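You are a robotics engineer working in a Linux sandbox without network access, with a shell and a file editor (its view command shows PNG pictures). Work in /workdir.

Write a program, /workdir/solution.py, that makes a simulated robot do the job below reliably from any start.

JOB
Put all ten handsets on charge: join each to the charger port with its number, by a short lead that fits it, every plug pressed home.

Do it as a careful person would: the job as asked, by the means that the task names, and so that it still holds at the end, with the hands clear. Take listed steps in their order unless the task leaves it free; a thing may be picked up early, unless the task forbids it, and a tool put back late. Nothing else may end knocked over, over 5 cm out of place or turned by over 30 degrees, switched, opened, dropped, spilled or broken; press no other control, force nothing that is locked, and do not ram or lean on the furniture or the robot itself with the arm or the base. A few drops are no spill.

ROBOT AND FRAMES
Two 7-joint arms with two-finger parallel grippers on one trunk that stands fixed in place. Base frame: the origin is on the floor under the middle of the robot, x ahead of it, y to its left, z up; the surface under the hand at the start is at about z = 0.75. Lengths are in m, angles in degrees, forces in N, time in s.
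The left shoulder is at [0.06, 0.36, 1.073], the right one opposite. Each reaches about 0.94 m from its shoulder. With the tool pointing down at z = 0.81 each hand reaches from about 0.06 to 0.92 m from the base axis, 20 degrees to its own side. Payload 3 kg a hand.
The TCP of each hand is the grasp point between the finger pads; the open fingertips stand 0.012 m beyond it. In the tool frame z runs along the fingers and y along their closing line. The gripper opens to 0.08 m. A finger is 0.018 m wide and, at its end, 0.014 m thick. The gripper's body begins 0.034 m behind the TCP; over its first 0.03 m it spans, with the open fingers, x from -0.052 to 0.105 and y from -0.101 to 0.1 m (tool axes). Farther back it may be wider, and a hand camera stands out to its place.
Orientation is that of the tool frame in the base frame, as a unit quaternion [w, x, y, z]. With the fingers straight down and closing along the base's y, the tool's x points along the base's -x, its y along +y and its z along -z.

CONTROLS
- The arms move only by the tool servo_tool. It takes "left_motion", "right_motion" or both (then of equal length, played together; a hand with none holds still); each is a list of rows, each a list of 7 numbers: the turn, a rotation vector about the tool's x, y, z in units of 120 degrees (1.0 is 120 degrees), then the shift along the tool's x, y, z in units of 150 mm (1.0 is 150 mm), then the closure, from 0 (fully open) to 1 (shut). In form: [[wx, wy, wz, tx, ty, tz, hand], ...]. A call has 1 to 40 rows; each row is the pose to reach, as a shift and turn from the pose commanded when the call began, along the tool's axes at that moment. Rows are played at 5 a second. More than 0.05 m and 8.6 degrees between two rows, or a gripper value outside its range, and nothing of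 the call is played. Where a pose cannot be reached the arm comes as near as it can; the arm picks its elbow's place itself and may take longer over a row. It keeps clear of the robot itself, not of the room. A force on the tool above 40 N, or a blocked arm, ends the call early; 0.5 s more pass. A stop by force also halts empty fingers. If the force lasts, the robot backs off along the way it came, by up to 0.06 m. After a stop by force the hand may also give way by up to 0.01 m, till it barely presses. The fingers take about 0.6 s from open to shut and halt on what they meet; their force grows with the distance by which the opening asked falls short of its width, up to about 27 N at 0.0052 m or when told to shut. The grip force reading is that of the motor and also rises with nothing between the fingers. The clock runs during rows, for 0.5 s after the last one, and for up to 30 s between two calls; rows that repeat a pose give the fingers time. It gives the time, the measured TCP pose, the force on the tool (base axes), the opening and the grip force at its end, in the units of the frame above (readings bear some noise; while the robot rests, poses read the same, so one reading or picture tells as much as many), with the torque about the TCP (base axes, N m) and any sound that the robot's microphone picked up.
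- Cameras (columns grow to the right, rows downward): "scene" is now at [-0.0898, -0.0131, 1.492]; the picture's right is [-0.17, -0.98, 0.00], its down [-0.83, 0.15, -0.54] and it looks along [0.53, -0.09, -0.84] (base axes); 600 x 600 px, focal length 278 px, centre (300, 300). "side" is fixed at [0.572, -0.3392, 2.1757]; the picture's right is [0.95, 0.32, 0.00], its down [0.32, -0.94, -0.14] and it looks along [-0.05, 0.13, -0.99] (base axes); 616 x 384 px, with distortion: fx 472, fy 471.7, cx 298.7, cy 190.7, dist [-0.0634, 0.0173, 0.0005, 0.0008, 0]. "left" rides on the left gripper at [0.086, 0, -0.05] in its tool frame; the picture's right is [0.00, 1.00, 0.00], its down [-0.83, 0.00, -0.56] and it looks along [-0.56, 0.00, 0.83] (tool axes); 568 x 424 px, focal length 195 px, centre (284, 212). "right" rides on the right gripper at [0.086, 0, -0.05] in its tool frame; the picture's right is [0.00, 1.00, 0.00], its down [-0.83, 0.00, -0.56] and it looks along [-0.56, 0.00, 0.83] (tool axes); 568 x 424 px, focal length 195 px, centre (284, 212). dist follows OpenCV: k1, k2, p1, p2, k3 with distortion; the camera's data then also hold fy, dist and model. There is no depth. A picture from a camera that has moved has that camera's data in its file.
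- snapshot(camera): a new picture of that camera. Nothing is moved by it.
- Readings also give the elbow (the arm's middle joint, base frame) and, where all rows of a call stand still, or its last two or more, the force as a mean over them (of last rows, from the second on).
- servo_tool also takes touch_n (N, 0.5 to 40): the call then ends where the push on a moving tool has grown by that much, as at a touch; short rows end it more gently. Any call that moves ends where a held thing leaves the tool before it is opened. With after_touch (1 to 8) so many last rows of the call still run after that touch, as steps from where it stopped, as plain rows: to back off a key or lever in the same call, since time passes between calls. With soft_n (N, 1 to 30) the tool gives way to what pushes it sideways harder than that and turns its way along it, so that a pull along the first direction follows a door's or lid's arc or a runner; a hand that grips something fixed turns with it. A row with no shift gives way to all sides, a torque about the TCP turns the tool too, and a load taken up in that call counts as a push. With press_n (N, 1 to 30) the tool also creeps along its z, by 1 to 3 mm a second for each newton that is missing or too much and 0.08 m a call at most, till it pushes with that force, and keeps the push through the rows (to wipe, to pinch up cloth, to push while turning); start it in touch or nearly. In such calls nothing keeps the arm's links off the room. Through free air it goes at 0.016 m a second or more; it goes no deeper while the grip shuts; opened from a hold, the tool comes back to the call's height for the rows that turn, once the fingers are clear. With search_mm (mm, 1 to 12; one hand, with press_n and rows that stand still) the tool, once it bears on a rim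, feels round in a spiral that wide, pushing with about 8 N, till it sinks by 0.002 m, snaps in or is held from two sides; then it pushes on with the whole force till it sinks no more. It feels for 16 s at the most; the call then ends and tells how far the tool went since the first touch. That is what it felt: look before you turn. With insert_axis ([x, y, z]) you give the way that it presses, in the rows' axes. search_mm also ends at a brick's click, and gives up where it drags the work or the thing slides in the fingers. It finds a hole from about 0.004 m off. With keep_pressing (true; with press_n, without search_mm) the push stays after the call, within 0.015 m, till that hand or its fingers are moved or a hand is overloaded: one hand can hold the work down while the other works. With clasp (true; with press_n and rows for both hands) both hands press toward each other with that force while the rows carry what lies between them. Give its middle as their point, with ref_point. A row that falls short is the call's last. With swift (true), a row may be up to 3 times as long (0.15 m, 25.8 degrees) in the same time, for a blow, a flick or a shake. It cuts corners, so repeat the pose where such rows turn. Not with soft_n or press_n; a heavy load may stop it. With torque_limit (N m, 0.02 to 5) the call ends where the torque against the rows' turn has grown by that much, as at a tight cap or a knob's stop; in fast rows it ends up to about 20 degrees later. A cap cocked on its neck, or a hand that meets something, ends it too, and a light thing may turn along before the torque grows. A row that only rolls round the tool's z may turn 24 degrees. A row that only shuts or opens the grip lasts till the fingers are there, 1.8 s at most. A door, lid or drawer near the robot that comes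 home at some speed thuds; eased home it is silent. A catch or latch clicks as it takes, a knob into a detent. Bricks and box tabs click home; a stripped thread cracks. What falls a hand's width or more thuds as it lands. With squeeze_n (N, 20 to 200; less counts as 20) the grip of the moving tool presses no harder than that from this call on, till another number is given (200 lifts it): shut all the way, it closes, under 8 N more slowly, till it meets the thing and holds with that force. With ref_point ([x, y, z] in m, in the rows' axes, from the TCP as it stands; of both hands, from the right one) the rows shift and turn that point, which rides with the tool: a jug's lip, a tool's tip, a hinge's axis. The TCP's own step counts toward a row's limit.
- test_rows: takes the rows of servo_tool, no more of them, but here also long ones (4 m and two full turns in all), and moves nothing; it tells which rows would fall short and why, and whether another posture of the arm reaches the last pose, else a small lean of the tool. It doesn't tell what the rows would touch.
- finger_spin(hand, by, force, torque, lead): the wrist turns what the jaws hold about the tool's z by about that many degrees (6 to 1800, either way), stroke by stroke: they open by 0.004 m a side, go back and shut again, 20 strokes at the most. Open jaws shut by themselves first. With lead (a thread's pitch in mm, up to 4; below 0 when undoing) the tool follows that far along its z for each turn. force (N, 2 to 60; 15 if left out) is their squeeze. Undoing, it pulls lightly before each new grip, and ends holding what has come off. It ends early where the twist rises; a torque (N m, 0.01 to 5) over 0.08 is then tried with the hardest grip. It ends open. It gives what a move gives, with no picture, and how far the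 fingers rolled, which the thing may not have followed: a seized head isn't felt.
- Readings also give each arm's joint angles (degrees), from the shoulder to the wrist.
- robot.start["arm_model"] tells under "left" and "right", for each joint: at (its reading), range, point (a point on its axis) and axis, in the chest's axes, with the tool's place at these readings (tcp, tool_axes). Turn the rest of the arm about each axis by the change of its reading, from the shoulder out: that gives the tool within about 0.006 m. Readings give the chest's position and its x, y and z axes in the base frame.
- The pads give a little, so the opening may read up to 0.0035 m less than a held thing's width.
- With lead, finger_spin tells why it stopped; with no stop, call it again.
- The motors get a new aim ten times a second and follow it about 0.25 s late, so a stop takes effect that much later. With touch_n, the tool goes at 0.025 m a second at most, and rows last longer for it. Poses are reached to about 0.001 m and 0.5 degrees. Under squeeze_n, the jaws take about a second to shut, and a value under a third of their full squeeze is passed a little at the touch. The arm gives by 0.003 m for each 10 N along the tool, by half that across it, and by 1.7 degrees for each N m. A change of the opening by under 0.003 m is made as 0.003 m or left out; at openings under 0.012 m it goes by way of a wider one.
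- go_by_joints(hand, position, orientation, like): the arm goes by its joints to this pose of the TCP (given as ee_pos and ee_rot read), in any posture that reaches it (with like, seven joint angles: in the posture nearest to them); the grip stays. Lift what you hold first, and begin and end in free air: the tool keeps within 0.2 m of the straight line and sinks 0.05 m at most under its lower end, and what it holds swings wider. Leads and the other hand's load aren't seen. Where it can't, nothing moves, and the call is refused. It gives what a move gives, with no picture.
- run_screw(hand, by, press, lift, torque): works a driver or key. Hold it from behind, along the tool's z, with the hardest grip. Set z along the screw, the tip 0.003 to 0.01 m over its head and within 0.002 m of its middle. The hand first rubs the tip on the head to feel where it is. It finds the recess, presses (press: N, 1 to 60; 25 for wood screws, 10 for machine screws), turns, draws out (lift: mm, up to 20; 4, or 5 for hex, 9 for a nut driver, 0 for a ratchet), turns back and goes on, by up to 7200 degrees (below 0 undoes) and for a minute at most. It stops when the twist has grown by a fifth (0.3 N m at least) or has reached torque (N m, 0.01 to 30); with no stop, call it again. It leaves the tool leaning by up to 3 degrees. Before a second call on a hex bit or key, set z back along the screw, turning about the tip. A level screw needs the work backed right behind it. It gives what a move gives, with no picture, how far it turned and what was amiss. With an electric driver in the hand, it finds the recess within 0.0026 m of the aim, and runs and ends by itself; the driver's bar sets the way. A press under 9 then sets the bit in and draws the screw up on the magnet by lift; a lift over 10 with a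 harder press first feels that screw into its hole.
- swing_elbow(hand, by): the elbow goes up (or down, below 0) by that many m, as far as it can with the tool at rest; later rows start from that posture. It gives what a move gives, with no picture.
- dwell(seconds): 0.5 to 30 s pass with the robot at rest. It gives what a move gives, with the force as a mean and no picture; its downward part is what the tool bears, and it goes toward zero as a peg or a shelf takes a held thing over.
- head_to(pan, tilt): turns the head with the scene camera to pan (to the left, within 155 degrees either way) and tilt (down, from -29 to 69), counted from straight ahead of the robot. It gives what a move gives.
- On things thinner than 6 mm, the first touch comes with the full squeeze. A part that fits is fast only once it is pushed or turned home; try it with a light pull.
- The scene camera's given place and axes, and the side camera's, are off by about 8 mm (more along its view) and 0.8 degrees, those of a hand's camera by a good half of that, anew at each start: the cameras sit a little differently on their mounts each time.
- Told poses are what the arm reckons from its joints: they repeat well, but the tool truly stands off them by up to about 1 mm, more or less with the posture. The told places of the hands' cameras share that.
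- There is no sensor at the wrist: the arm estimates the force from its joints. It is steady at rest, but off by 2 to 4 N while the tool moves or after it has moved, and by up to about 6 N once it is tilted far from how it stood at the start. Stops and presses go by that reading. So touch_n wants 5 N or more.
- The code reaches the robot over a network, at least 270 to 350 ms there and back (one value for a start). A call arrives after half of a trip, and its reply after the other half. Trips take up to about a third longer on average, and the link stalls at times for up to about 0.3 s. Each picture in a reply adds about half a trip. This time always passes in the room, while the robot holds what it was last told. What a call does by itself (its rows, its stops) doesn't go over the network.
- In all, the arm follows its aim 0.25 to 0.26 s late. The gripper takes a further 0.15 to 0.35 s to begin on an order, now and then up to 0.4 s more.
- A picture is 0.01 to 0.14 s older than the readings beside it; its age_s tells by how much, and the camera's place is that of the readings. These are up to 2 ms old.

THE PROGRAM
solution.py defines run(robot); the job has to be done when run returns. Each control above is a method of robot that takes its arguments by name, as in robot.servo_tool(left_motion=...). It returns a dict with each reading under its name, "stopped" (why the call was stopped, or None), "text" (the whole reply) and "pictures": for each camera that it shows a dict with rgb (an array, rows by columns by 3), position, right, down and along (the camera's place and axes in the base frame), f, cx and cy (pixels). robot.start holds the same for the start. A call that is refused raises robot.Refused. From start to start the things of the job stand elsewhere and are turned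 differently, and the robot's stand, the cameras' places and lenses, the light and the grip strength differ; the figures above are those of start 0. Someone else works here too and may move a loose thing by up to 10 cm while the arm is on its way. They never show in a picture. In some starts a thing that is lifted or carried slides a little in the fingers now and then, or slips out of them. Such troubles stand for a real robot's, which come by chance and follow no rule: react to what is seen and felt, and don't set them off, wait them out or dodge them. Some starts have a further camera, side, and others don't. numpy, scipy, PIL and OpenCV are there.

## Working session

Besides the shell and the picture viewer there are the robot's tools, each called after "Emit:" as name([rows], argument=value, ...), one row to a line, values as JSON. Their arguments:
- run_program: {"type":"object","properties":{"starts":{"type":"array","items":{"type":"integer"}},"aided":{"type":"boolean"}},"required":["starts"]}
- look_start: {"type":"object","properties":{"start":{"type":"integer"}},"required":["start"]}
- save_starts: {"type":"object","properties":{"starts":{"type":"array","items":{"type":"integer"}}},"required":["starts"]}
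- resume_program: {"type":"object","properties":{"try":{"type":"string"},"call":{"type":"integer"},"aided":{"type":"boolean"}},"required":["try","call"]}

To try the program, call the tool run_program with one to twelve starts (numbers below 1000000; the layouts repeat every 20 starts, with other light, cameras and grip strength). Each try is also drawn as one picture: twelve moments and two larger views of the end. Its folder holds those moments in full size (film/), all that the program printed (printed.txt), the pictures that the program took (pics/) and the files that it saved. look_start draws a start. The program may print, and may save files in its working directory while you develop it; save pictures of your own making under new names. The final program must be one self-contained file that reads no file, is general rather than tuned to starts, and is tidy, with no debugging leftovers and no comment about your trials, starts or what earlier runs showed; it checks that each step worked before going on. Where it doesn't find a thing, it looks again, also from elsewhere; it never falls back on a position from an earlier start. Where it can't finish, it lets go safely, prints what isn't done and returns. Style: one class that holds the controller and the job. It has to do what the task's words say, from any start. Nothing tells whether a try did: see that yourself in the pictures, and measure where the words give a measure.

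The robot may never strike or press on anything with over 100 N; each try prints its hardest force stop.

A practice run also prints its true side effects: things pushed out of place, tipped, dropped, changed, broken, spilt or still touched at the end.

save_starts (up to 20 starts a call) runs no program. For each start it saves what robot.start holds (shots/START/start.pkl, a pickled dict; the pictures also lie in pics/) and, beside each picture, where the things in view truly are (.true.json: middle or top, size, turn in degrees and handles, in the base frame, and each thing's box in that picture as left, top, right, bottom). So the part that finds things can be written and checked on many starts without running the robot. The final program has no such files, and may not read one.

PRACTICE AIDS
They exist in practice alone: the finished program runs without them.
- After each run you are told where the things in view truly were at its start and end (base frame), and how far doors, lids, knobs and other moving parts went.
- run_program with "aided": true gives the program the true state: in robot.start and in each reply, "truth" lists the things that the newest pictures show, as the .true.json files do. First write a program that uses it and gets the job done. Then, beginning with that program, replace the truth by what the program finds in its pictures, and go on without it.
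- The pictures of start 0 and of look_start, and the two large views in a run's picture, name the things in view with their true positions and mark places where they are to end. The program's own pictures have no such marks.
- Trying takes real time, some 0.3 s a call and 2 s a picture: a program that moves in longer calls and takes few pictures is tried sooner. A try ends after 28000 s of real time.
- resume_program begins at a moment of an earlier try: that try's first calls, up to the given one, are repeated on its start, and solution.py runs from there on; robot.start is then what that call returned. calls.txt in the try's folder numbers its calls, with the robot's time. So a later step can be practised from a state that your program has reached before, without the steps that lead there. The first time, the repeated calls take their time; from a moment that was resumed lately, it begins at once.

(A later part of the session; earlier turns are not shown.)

View /workdir/tmp/m.png

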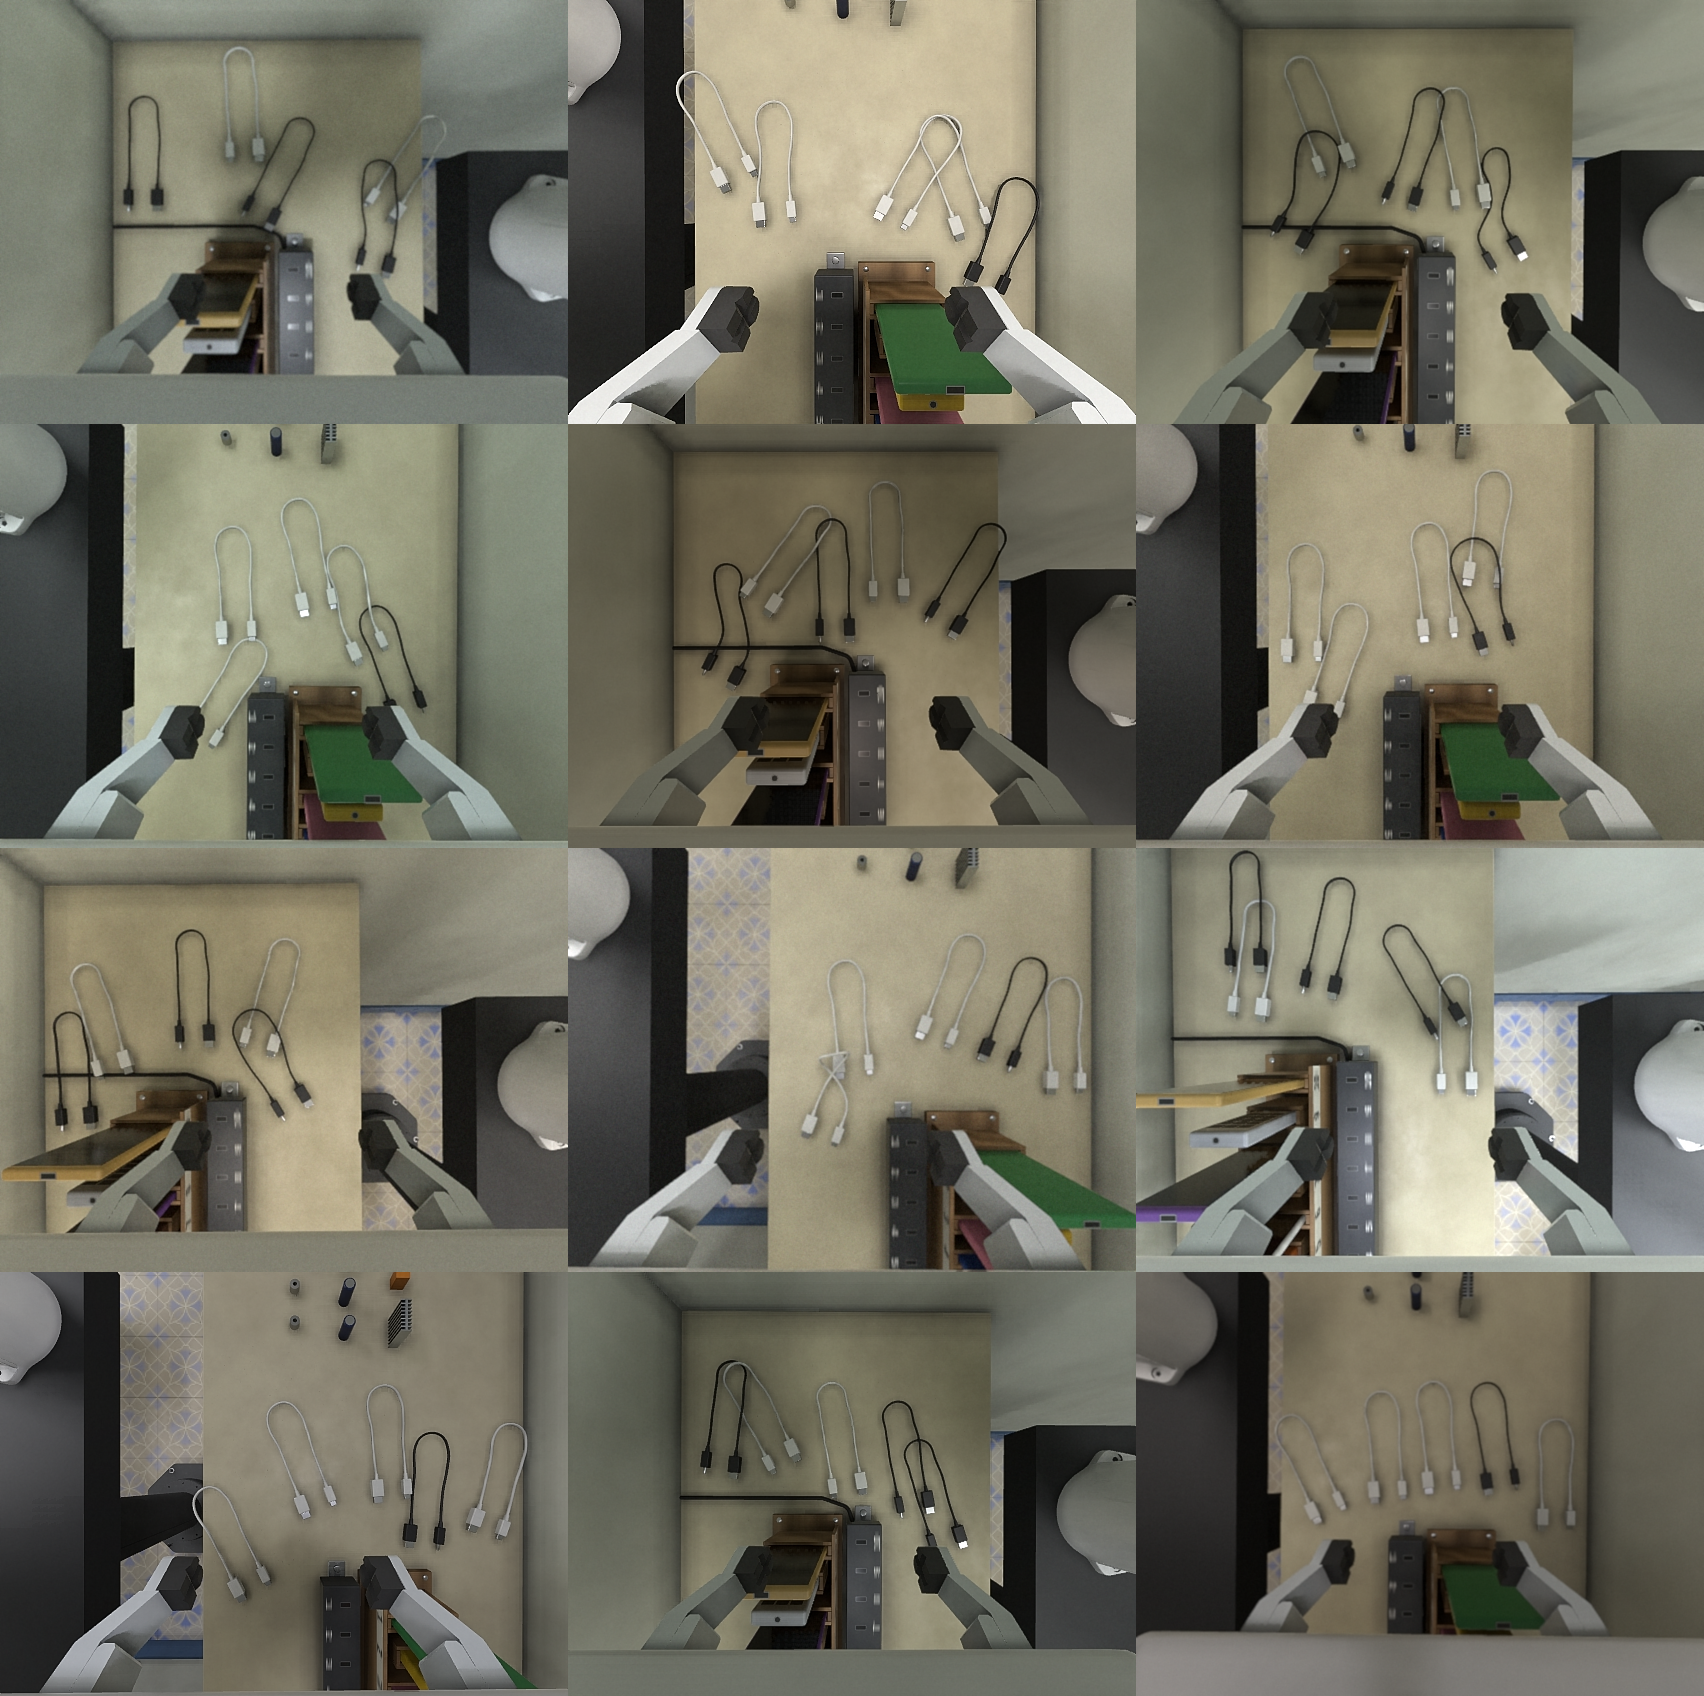

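```bash
cd /workdir; ls; ls dev runs; cat dev/base.py
```

```text
dev
pics
runs
shots
solution.py
start0
tmp
dev:
base.py
cam.py
e1.py
e2.py
e3.py
e4.py
e5.py
e6.py
e7.py
kin.py
mont.py

runs:
002_start1
003_start0
004_start0
005_start0
006_start0
007_start0
008_start0
009_start1
009_start13
009_start3
009_start4
009_start7
009_start8
import time, json, pickle
import numpy as np
import cv2
from scipy.spatial.transform import Rotation as Rot

def unit(v):
    v=np.asarray(v,float); return v/np.linalg.norm(v)
def frame(z,x):
    z=unit(z); x=np.asarray(x,float); x=unit(x-z*(x@z)); return np.column_stack([x,np.cross(z,x),z])
def rot(axis,deg): return Rot.from_rotvec(unit(axis)*np.radians(deg)).as_matrix()
DOWN=frame([0,0,-1],[-1,0,0])
class Base:
    def __init__(s,robot):
        s.r=robot; s.last=robot.start; s.grip={h:1-s.last[h+'_gripper_width']/0.08 for h in('left','right')}
        for h in s.grip: s.grip[h]=float(np.clip(s.grip[h],0,1))
        s.n=0; s.t0=time.time()
    def pose(s,h):
        q=s.last[h+'_ee_rot']
        return np.array(s.last[h+'_ee_pos'],float),Rot.from_quat([q[1],q[2],q[3],q[0]]).as_matrix()
    def rows(s,h,way,n=None,step=0.04,turn=8.0,grip=None):
        p0,R0=s.pose(h); out=[]; pa,Ra=p0,R0
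        g=s.grip[h] if grip is None else grip
        for p,R in way:
            p=np.asarray(p,float); rv=Rot.from_matrix(Ra.T@R).as_rotvec()
            k=n or max(1,int(np.ceil(max(np.linalg.norm(p-pa)/step,np.degrees(np.linalg.norm(rv))/turn))))
            for i in range(1,k+1):
                pi=pa+(p-pa)*i/k; Ri=Ra@Rot.from_rotvec(rv*i/k).as_matrix()
                out.append(list(np.degrees(Rot.from_matrix(R0.T@Ri).as_rotvec())/120)+list(R0.T@(pi-p0)/0.15)+[g])
            pa,Ra=p,R
        return [[float(x) for x in r] for r in out]
    def call(s,name,**kw):
        t=time.time()
        r=getattr(s.r,name)(**kw)
        s.last={**s.last,**r}
        print(f"[{name} sim {r.get('t')} real {time.time()-t:.1f}] stopped={r.get('stopped')} pics={list(r.get('pictures',{}) or {})}")
        return r
    def move(s,h,*way,grip=None,step=0.04,turn=8.0,**kw):
        if grip is not None: s.grip[h]=grip
        rows=s.rows(h,way,step=step,turn=turn)
        r=s.call('servo_tool',**{h+'_motion':rows},**kw)
        p,R=s.pose(h)
        print('   ',h,len(rows),'err mm',np.round((p-way[-1][0])*1000,1),'deg',round(np.degrees(Rot.from_matrix(R.T@way[-1][1]).magnitude()),2),'F',r[h+'_force'],'w',r[h+'_gripper_width'],'q',r[h+'_joint angles'])
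        return r
    def snap(s,cam,name=None):
        r=s.call('snapshot',camera=cam)
        p=r['pictures'][cam]; s.n+=1
        d=dict(p); d['reading']={k:v for k,v in s.last.items() if k not in('pictures','arm_model')}
        pickle.dump(d,open(f'{name or s.n}_{cam}.pkl','wb'))
        return p
CAM_P=np.array([0.086,0,-0.05]); CAM_R=np.column_stack([[0,1,0],[-0.8265,0,-0.563],[-0.563,0,0.8265]])
def look(eye,target,up):
    """tool pose that puts the camera at eye, looking at target, with the picture's top toward up"""
    eye=np.array(eye,float); al=unit(np.array(target)-eye); dn=-np.array(up,float); dn=unit(dn-al*(dn@al))
    R=np.column_stack([np.cross(dn,al),dn,al])@CAM_R.T
    R=frame(R[:,2],R[:,0])
    return eye-R@CAM_P,R
def plugframe(a,t):
    a=unit(a); t=np.asarray(t,float); t=unit(t-a*(t@a)); return np.column_stack([a,np.cross(t,a),t])
def both(b,ways,grips=None,step=0.04,turn=8.0,**kw):
    rows={}
    for h,w in ways.items():
        if grips and h in grips: b.grip[h]=grips[h]
        rows[h]=b.rows(h,w,step=step,turn=turn)
    n=max(len(r) for r in rows.values())
    r=b.call('servo_tool',**{h+'_motion':v+[v[-1]]*(n-len(v)) for h,v in rows.items()},**kw)
    for h,w in ways.items():
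        p,R=b.pose(h)
        print('   ',h,n,'err mm',np.round((p-w[-1][0])*1000,1),'deg',round(np.degrees(Rot.from_matrix(R.T@w[-1][1]).magnitude()),2),'F',r[h+'_force'],'w',r[h+'_gripper_width'],'q',r[h+'_joint angles'])
    return r
def show(b,idx):
    t=b.last.get('truth') or []
    for i in idx:
        if i<len(t): print('   TRUTH',{k:t[i].get(k) for k in('name','centre','yaw','tilt')})
def handover(b,A,B,o,sA,sB,phi,hA=0.009):
    sg=1 if A=='left' else -1
    P=plugframe([0,sg,-1],[0,sg,1]); a,w,t=P.T; X=np.array([1.,0,0])
    RA=frame(-t,a); pA=o+a*sA+t*hA
    f=np.radians(phi); RB=frame(a*np.cos(f)+X*np.sin(f),-X); pB=o+a*sB-RB[:,2]*0.012
    both(b,{A:[(pA,RA)],B:[(pB-a*0.06+X*0.0+[0,0,0.02],RB)]},grips={B:0.5})
    b.snap(B)
    b.move(B,(pB-a*0.03-X*0.04,RB),(pB-a*0.012-X*0.04,RB),(pB-a*0.012,RB),step=0.015)
    b.snap(B)
    b.move(B,(pB,RB),step=0.004)
    b.snap(B);b.snap(A)
    r=b.move(B,(pB,RB),grip=1);print(r['left_force'],r['right_force'])
    b.snap(B)
    r=b.move(A,(pA,RA),grip=0.55);print(r[B+'_gripper_width'])
    b.move(A,(pA+a*0.02,RA),(pA+a*0.02+t*0.04,RA),step=0.02)
    b.snap(B);b.snap(A)
    return RB.T@(o-pB),RB.T@P
```

```bash
cd /workdir; cat dev/kin.py dev/cam.py dev/mont.py; for f in dev/e*.py; do echo "## $f"; cat $f; done
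```

```text
import numpy as np, pickle
from scipy.spatial.transform import Rotation as Rot
class Arm:
    def __init__(s,m,chest=np.array([0,0,1.073])):
        s.at=np.radians(m['at']); s.lim=np.radians(m['range']); s.pt=np.array(m['point'])+chest
        s.ax=np.array(m['axis']); s.ax/=np.linalg.norm(s.ax,axis=1)[:,None]
        s.tcp=np.array(m['tcp'])+chest; s.R=np.array(m['tool_axes']).T
    def fk(s,q):
        R=np.eye(3);t=np.zeros(3);P=[];A=[]
        Rs=Rot.from_rotvec(s.ax*(q-s.at)[:,None]).as_matrix()
        for i in range(7):
            P.append(R@s.pt[i]+t);A.append(R@s.ax[i])
            t=t+R@(s.pt[i]-Rs[i]@s.pt[i]);R=R@Rs[i]
        return R@s.tcp+t,R@s.R,np.array(P),np.array(A)
    def ik(s,p,R,q,it=60,rest=None):
        q=q.copy()
        for i in range(it):
            t,M,P,A=s.fk(q)
            e=np.r_[p-t,0.3*Rot.from_matrix(R@M.T).as_rotvec()]
            if np.linalg.norm(e)<2e-4 and (rest is None or i>25): break
            J=np.vstack([np.cross(A,t-P).T,0.3*A.T])
            Ji=J.T@np.linalg.inv(J@J.T+1e-4*np.eye(6))
            d=Ji@e
            if rest is not None and i<25: d+=(np.eye(7)-Ji@J)@(rest-q)*0.3
            q=np.clip(q+d*min(1,0.3/np.abs(d).max()),s.lim[:,0],s.lim[:,1])
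        return q,np.linalg.norm(e)
    def margin(s,q): return np.degrees(np.minimum(q-s.lim[:,0],s.lim[:,1]-q))
st=pickle.load(open('/workdir/shots/0/start.pkl','rb'))
ARM={h:Arm(st['arm_model'][h]) for h in('left','right')}
import json, numpy as np, cv2
class Cam:
    def __init__(s,f):
        d=json.load(open(f.replace('.png','.json'))); s.d=d
        s.p=np.array(d['position']); s.R=np.column_stack([d['right'],d['down'],d['along']]); s.f=d['f']; s.c=np.array([d['cx'],d['cy']])
        s.im=cv2.imread(f)
    def ray(s,uv):
        v=s.R@np.r_[(np.array(uv,float)-s.c)/s.f,1]; return v/np.linalg.norm(v)
    def proj(s,P):
        q=(np.asarray(P)-s.p)@s.R; return q[...,:2]/q[...,2:]*s.f+s.c
    def onz(s,uv,z):
        r=s.ray(uv); return s.p+r*(z-s.p[2])/r[2]
def tri(obs):
    A=np.zeros((3,3));b=np.zeros(3)
    for c,uv in obs:
        r=c.ray(uv);M=np.eye(3)-np.outer(r,r);A+=M;b+=M@c.p
    P=np.linalg.solve(A,b)
    return np.round(P,4),[np.round(c.proj(P)-uv,1).tolist() for c,uv in obs]
import sys
from PIL import Image, ImageDraw
def mont(files,out,cols=2,scale=1.4,crop=None):
    ims=[]
    for f in files:
        m=Image.open(f).convert('RGB')
        if crop: m=m.crop(crop)
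        m=m.resize((int(m.width*scale),int(m.height*scale)),Image.LANCZOS)
        ImageDraw.Draw(m).text((3,3),f.split('/')[-1],fill=(255,0,0)); ims.append(m)
    w=max(m.width for m in ims);h=max(m.height for m in ims)
    W=Image.new('RGB',(w*cols,h*((len(ims)+cols-1)//cols)))
    for i,m in enumerate(ims): W.paste(m,((i%cols)*w,(i//cols)*h))
    W.save(out)
if __name__=='__main__':
    a=sys.argv
    crop=None
    if ',' in a[4]: crop=tuple(int(v) for v in a[4].split(',')); fs=a[5:]
    else: fs=a[4:]
    mont(fs,a[1],int(a[2]),float(a[3]),crop)
## dev/e1.py
def run(robot):
    b=Base(robot)
    print([m for m in dir(robot) if not m.startswith('_')])
    r=b.move('right',([0.42,-0.15,1.0],DOWN))
    print(r['text'])
    b.snap('right','a')
    print(b.last.get('truth'))
    Rv=frame([-0.56,0,-0.83],[-1,0,0])   # camera straight down
    b.move('right',([0.40,-0.15,1.0],Rv))
    b.snap('right','b')
    b.move('right',([0.50,-0.15,1.02],Rv))
    b.snap('right','c')
    b.move('right',([0.42,-0.15,1.0],DOWN),([0.44,-0.15,0.84],DOWN))
    b.snap('right','d')
    b.move('right',([0.40,-0.25,0.82],DOWN))
    b.snap('right','e')
    b.move('right',([0.36,-0.41,0.80],DOWN))
    b.snap('right','f')
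    b.move('right',([0.36,-0.38,0.78],rot([0,0,1],-90)@DOWN))
    b.snap('right','g')
    b.snap('scene','h')
    print(b.last.get('truth'))
    b.call('dwell',seconds=10)
    print(time.time()-b.t0)
## dev/e2.py
def run(robot):
    b=Base(robot)
    c=np.array([0.348,-0.411,0.754]); a=np.array([np.cos(np.radians(87)),np.sin(np.radians(87)),0])
    R=frame([0,0,-1],a)
    g=c+a*0.008; 
    b.move('right',([0.40,-0.38,0.92],R),(g+[0,0,0.05],R),grip=0.6)
    b.snap('right')
    r=b.move('right',(g+[0,0,-0.002],R),touch_n=6,step=0.005)
    print(r['text'])
    p,_=b.pose('right')
    b.move('right',(p+[0,0,0.0015],R))
    r=b.move('right',(p+[0,0,0.0015],R),grip=1)
    print(r['right_finger_force'])
    b.snap('right')
    b.move('right',(p+[0,0,0.05],R),([0.38,-0.25,0.88],R),step=0.02)
    b.snap('right')
    b.move('left',look([0.38,-0.0,1.0],[0.38,-0.25,0.88],[0,0,1]) if False else ([0.40,0.05,1.0],frame([0,-1,-1],[-1,0,0])))
    b.snap('left'); b.snap('scene')
    b.move('right',([0.40,-0.2,1.05],R),step=0.02)
    b.snap('scene')
    R2=frame([0.0,1,0],[0,0,1])
    R2=frame([1,0,0],[0,1,0])
    b.move('right',([0.45,-0.2,1.05],frame([1,0,-0.3],[0,1,0])),step=0.02)
    b.snap('scene');b.snap('right')
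    b.move('left',([0.47,-0.03,1.05],frame([0,-1,0],[-1,0,0])))
    b.snap('left')
    b.move('left',([0.55,-0.09,1.05],frame([0,-1,0],[-1,0,0])))
    b.snap('left');b.snap('right');b.snap('scene')
## dev/e3.py
def run(robot):
    b=Base(robot); A,B='left','right'
    c=np.array([0.338,0.153,0.754]); a=np.array([np.cos(np.radians(-105)),np.sin(np.radians(-105)),0])
    o=c+a*0.0115
    R=frame([0,0,-1],a); g=o+a*0.002+[0,0,0.009]
    b.move(A,(g+[0,0,0.15],R),(g+[0,0,0.02],R),grip=0.6)
    b.snap(A)
    b.move(A,(g,R),step=0.005)
    r=b.move(A,(g,R),grip=1)
    b.snap(A)
    b.move(A,(g+[0,0,0.03],R),([0.38,0.08,0.95],DOWN),([0.38,0.05,0.95],frame([0,0,-1],[0,1,0])),step=0.02)
    b.snap(A);b.snap('scene')
    oh,Ph=handover(b,A,B,np.array([0.40,-0.05,0.95]),0.002,-0.012,20)
    b.snap('scene');show(b,[9,10,11])
    pickle.dump((oh,Ph),open('hold.pkl','wb'));print(oh.tolist(),Ph.tolist())
## dev/e4.py
def run(robot):
    b=Base(robot); A,B='left','right'; b.grip[B]=1
    oh=np.array([0.004104, 0, 0.023276]); f=np.radians(20)
    R=frame([np.sin(f),0,-np.cos(f)],[-1,0,0]); ax=R.T@[0,0,-1]
    port=np.array([0.4805,-0.123,0.784])
    at=lambda dz,d=(0,0): (port+[d[0],d[1],0.009+dz]-R@oh,R)
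    b.move(A,([0.40,0.15,1.02],frame([0,-1,-1],[0,1,-1])))
    b.move(B,([0.42,-0.1,0.93],R),at(0.04),step=0.025)
    b.snap(B);b.snap('scene')
    b.move(B,at(0.004),step=0.01)
    b.snap(B);show(b,[10])
    row=[0,0,0,0,0,0,1]
    r=b.call('servo_tool',right_motion=[row]*10,press_n=15,search_mm=5,insert_axis=[float(v) for v in ax])
    print(r['text'])
    b.snap(B);show(b,[10])
    p,Rn=b.pose(B);print('tip',p+Rn@oh-[0,0,0.009])
    r=b.move(B,(p,Rn),grip=0.75)
    b.snap(B);show(b,[10,11])
    b.move(B,(p-Rn[:,2]*0.05,Rn),(p-Rn[:,2]*0.15,Rn),step=0.02)
    b.snap(B);b.snap('scene');show(b,[10,11])
## dev/e5.py
def run(robot):
    b=Base(robot); A,B='left','right'
    b.move(B,([0.42,-0.35,1.05],DOWN))
    b.move(A,look([0.38,-0.09,0.93],[0.38,-0.09,0.75],[-1,0,0]),grip=0)
    b.snap(A)
    b.move(A,look([0.30,-0.0,0.86],[0.385,-0.096,0.75],[-1,1,-1]),grip=0)
    b.snap(A);show(b,[10,11])
## dev/e6.py
def run(robot):
    b=Base(robot); A,B='left','right'
    c=np.array([0.385,-0.096,0.754]); a=np.array([np.cos(np.radians(124)),np.sin(np.radians(124)),0])
    o=c+a*0.011
    R=frame([0,0,-1],a); g=o+a*0.002+[0,0,0.009]
    b.move(A,(g+[-0.02,0.02,0.1],R),(g+[0,0,0.02],R),grip=0.6)
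    b.snap(A)
    b.move(A,(g,R),step=0.005)
    r=b.move(A,(g,R),grip=1); w=r[A+'_gripper_width']
    b.snap(A);show(b,[10,11])
    b.move(A,(g+[0,0,0.03],R),([0.38,-0.05,0.90],frame([0,0,-1],[0,1,0])),step=0.02)
    b.snap(A);b.snap('scene');show(b,[10,11])
    oh,Ph=handover(b,A,B,np.array([0.42,-0.08,0.96]),0.002,-0.010,0)
    b.snap('scene');show(b,[10,11])
    R=DOWN if w>0.009 else frame([0,0,-1],[0,-1,0])
    port=np.array([0.5585,-0.1215,0.903])
    at=lambda dz,d=(0,0): (port+[d[0],d[1],0.007+dz]-R@oh,R)
    b.move(A,([0.40,0.15,1.02],frame([0,-1,-1],[0,1,-1])))
    b.move(B,([0.48,-0.1,1.0],R),at(0.04),step=0.025)
    b.snap(B);b.snap('scene')
    b.move(B,at(0.004),step=0.01)
    b.snap(B);show(b,[10,11])
    row=[0,0,0,0,0,0,1]
    r=b.call('servo_tool',right_motion=[row]*10,press_n=15,search_mm=5)
    print(r['text'][-500:])
    b.snap(B);show(b,[10,11])
    p,Rn=b.pose(B);print('face',p+Rn@oh)
    r=b.move(B,(p,Rn),grip=0.7)
    b.move(B,(p-Rn[:,2]*0.05,Rn),(p-Rn[:,2]*0.12,Rn),step=0.02)
    b.snap(B);b.snap('scene');show(b,[10,11])
## dev/e7.py
def run(robot):
    b=Base(robot)
    park={'left':([0.40,0.30,1.05],DOWN),'right':([0.42,-0.36,1.05],DOWN)}
    both(b,{h:[park[h]] for h in park})
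    b.snap('scene')
    for h,sg,y in(('right',-1,-0.40),('left',1,0.12)):
        b.move(h,([0.42,-0.1,1.0],DOWN));b.snap(h)
        b.move(h,look([0.42,-0.1,1.05],[0.47,-0.1,0.75],[-1,0,0]));b.snap(h)
        b.move(h,look([0.40,-0.2,1.05],[0.47,-0.13,0.75],[-1,-1,0]));b.snap(h)
        b.move(h,look([0.40,0.0,1.05],[0.47,-0.07,0.75],[-1,1,0]));b.snap(h)
        b.move(h,look([0.48,-0.1+sg*0.12,1.05],[0.48,-0.1,0.75],[0,sg,0]));b.snap(h)
        b.move(h,look([0.45,y,1.03],[0.45,y,0.75],[0,sg,0]));b.snap(h)
        b.move(h,park[h])
```

View /workdir/start0/pics/000_scene.png

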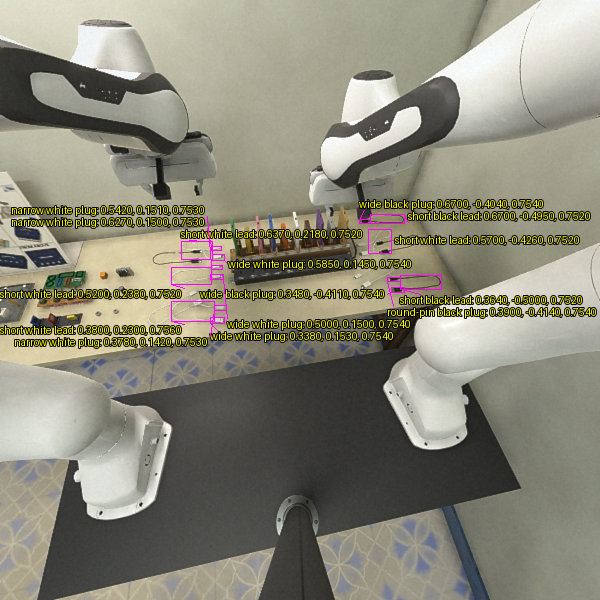

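```bash
cd /workdir; ls runs/009_start1 runs/009_start1/pics runs/008_start0 runs/008_start0/pics runs/006_start0/pics; python3 dev/mont.py tmp/m.png 3 1.1 runs/009_start1/pics/00{2,3,4,5,6,7}_right.png 2>&1 || ls runs/009_start1/pics
```

```text
runs/006_start0/pics:
027_scene.json
027_scene.png
031_right.json
031_right.png
032_scene.json
032_scene.png
034_right.json
034_right.png
037_right.json
037_right.png
039_right.json
039_right.png
042_right.json
042_right.png
043_scene.json
043_scene.png

runs/008_start0:
10_right.pkl
11_left.pkl
12_scene.pkl
13_right.pkl
14_scene.pkl
15_right.pkl
16_right.pkl
17_right.pkl
18_scene.pkl
1_left.pkl
2_left.pkl
3_left.pkl
4_scene.pkl
5_right.pkl
6_right.pkl
7_right.pkl
8_left.pkl
9_right.pkl
calls.txt
film
film.png
pics
printed.txt
solution.py

runs/008_start0/pics:
053_left.json
053_left.png
056_left.json
056_left.png
059_left.json
059_left.png
062_left.json
062_left.png
063_scene.json
063_scene.png
065_right.json
065_right.png
068_right.json
068_right.png
070_right.json
070_right.png
071_left.json
071_left.png
074_right.json
074_right.png
077_right.json
077_right.png
078_left.json
078_left.png
079_scene.json
079_scene.png
083_right.json
083_right.png
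084_scene.json
084_scene.png
086_right.json
086_right.png
089_right.json
089_right.png
092_right.json
092_right.png
093_scene.json
093_scene.png

runs/009_start1:
10_left.pkl
11_left.pkl
12_left.pkl
13_left.pkl
1_scene.pkl
2_right.pkl
3_right.pkl
4_right.pkl
5_right.pkl
6_right.pkl
7_right.pkl
8_left.pkl
9_left.pkl
calls.txt
film
film.png
pics
printed.txt
solution.py

runs/009_start1/pics:
000_left.json
000_left.png
000_right.json
000_right.png
000_scene.json
000_scene.png
000_side.json
000_side.png
002_scene.json
002_scene.png
004_right.json
004_right.png
006_right.json
006_right.png
009_right.json
009_right.png
012_right.json
012_right.png
014_right.json
014_right.png
017_right.json
017_right.png
021_left.json
021_left.png
024_left.json
024_left.png
026_left.json
026_left.png
029_left.json
029_left.png
031_left.json
031_left.png
033_left.json
033_left.png
Traceback (most recent call last):
  File "/workdir/dev/mont.py", line 19, in <module>
    mont(fs,a[1],int(a[2]),float(a[3]),crop)
    ~~~~^^^^^^^^^^^^^^^^^^^^^^^^^^^^^^^^^^^^
  File "/workdir/dev/mont.py", line 6, in mont
    m=Image.open(f).convert('RGB')
      ~~~~~~~~~~^^^
FileNotFoundError: [Errno 2] No such file or directory: 'runs/009_start1/pics/002_right.png'
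000_left.json
000_left.png
000_right.json
000_right.png
000_scene.json
000_scene.png
000_side.json
000_side.png
002_scene.json
002_scene.png
004_right.json
004_right.png
006_right.json
006_right.png
009_right.json
009_right.png
012_right.json
012_right.png
014_right.json
014_right.png
017_right.json
017_right.png
021_left.json
021_left.png
024_left.json
024_left.png
026_left.json
026_left.png
029_left.json
029_left.png
031_left.json
031_left.png
033_left.json
033_left.png
```

```bash
cd /workdir; python3 dev/mont.py tmp/m.png 3 1.15 runs/009_start1/pics/0{04,06,09,14,17}_right.png runs/009_start1/pics/033_left.png; python3 dev/mont.py tmp/m2.png 3 1.15 runs/008_start0/pics/0{53,56,59}_left.png runs/008_start0/pics/0{68,74,77,83,86,89}_right.png
```

```text
(no output)
```

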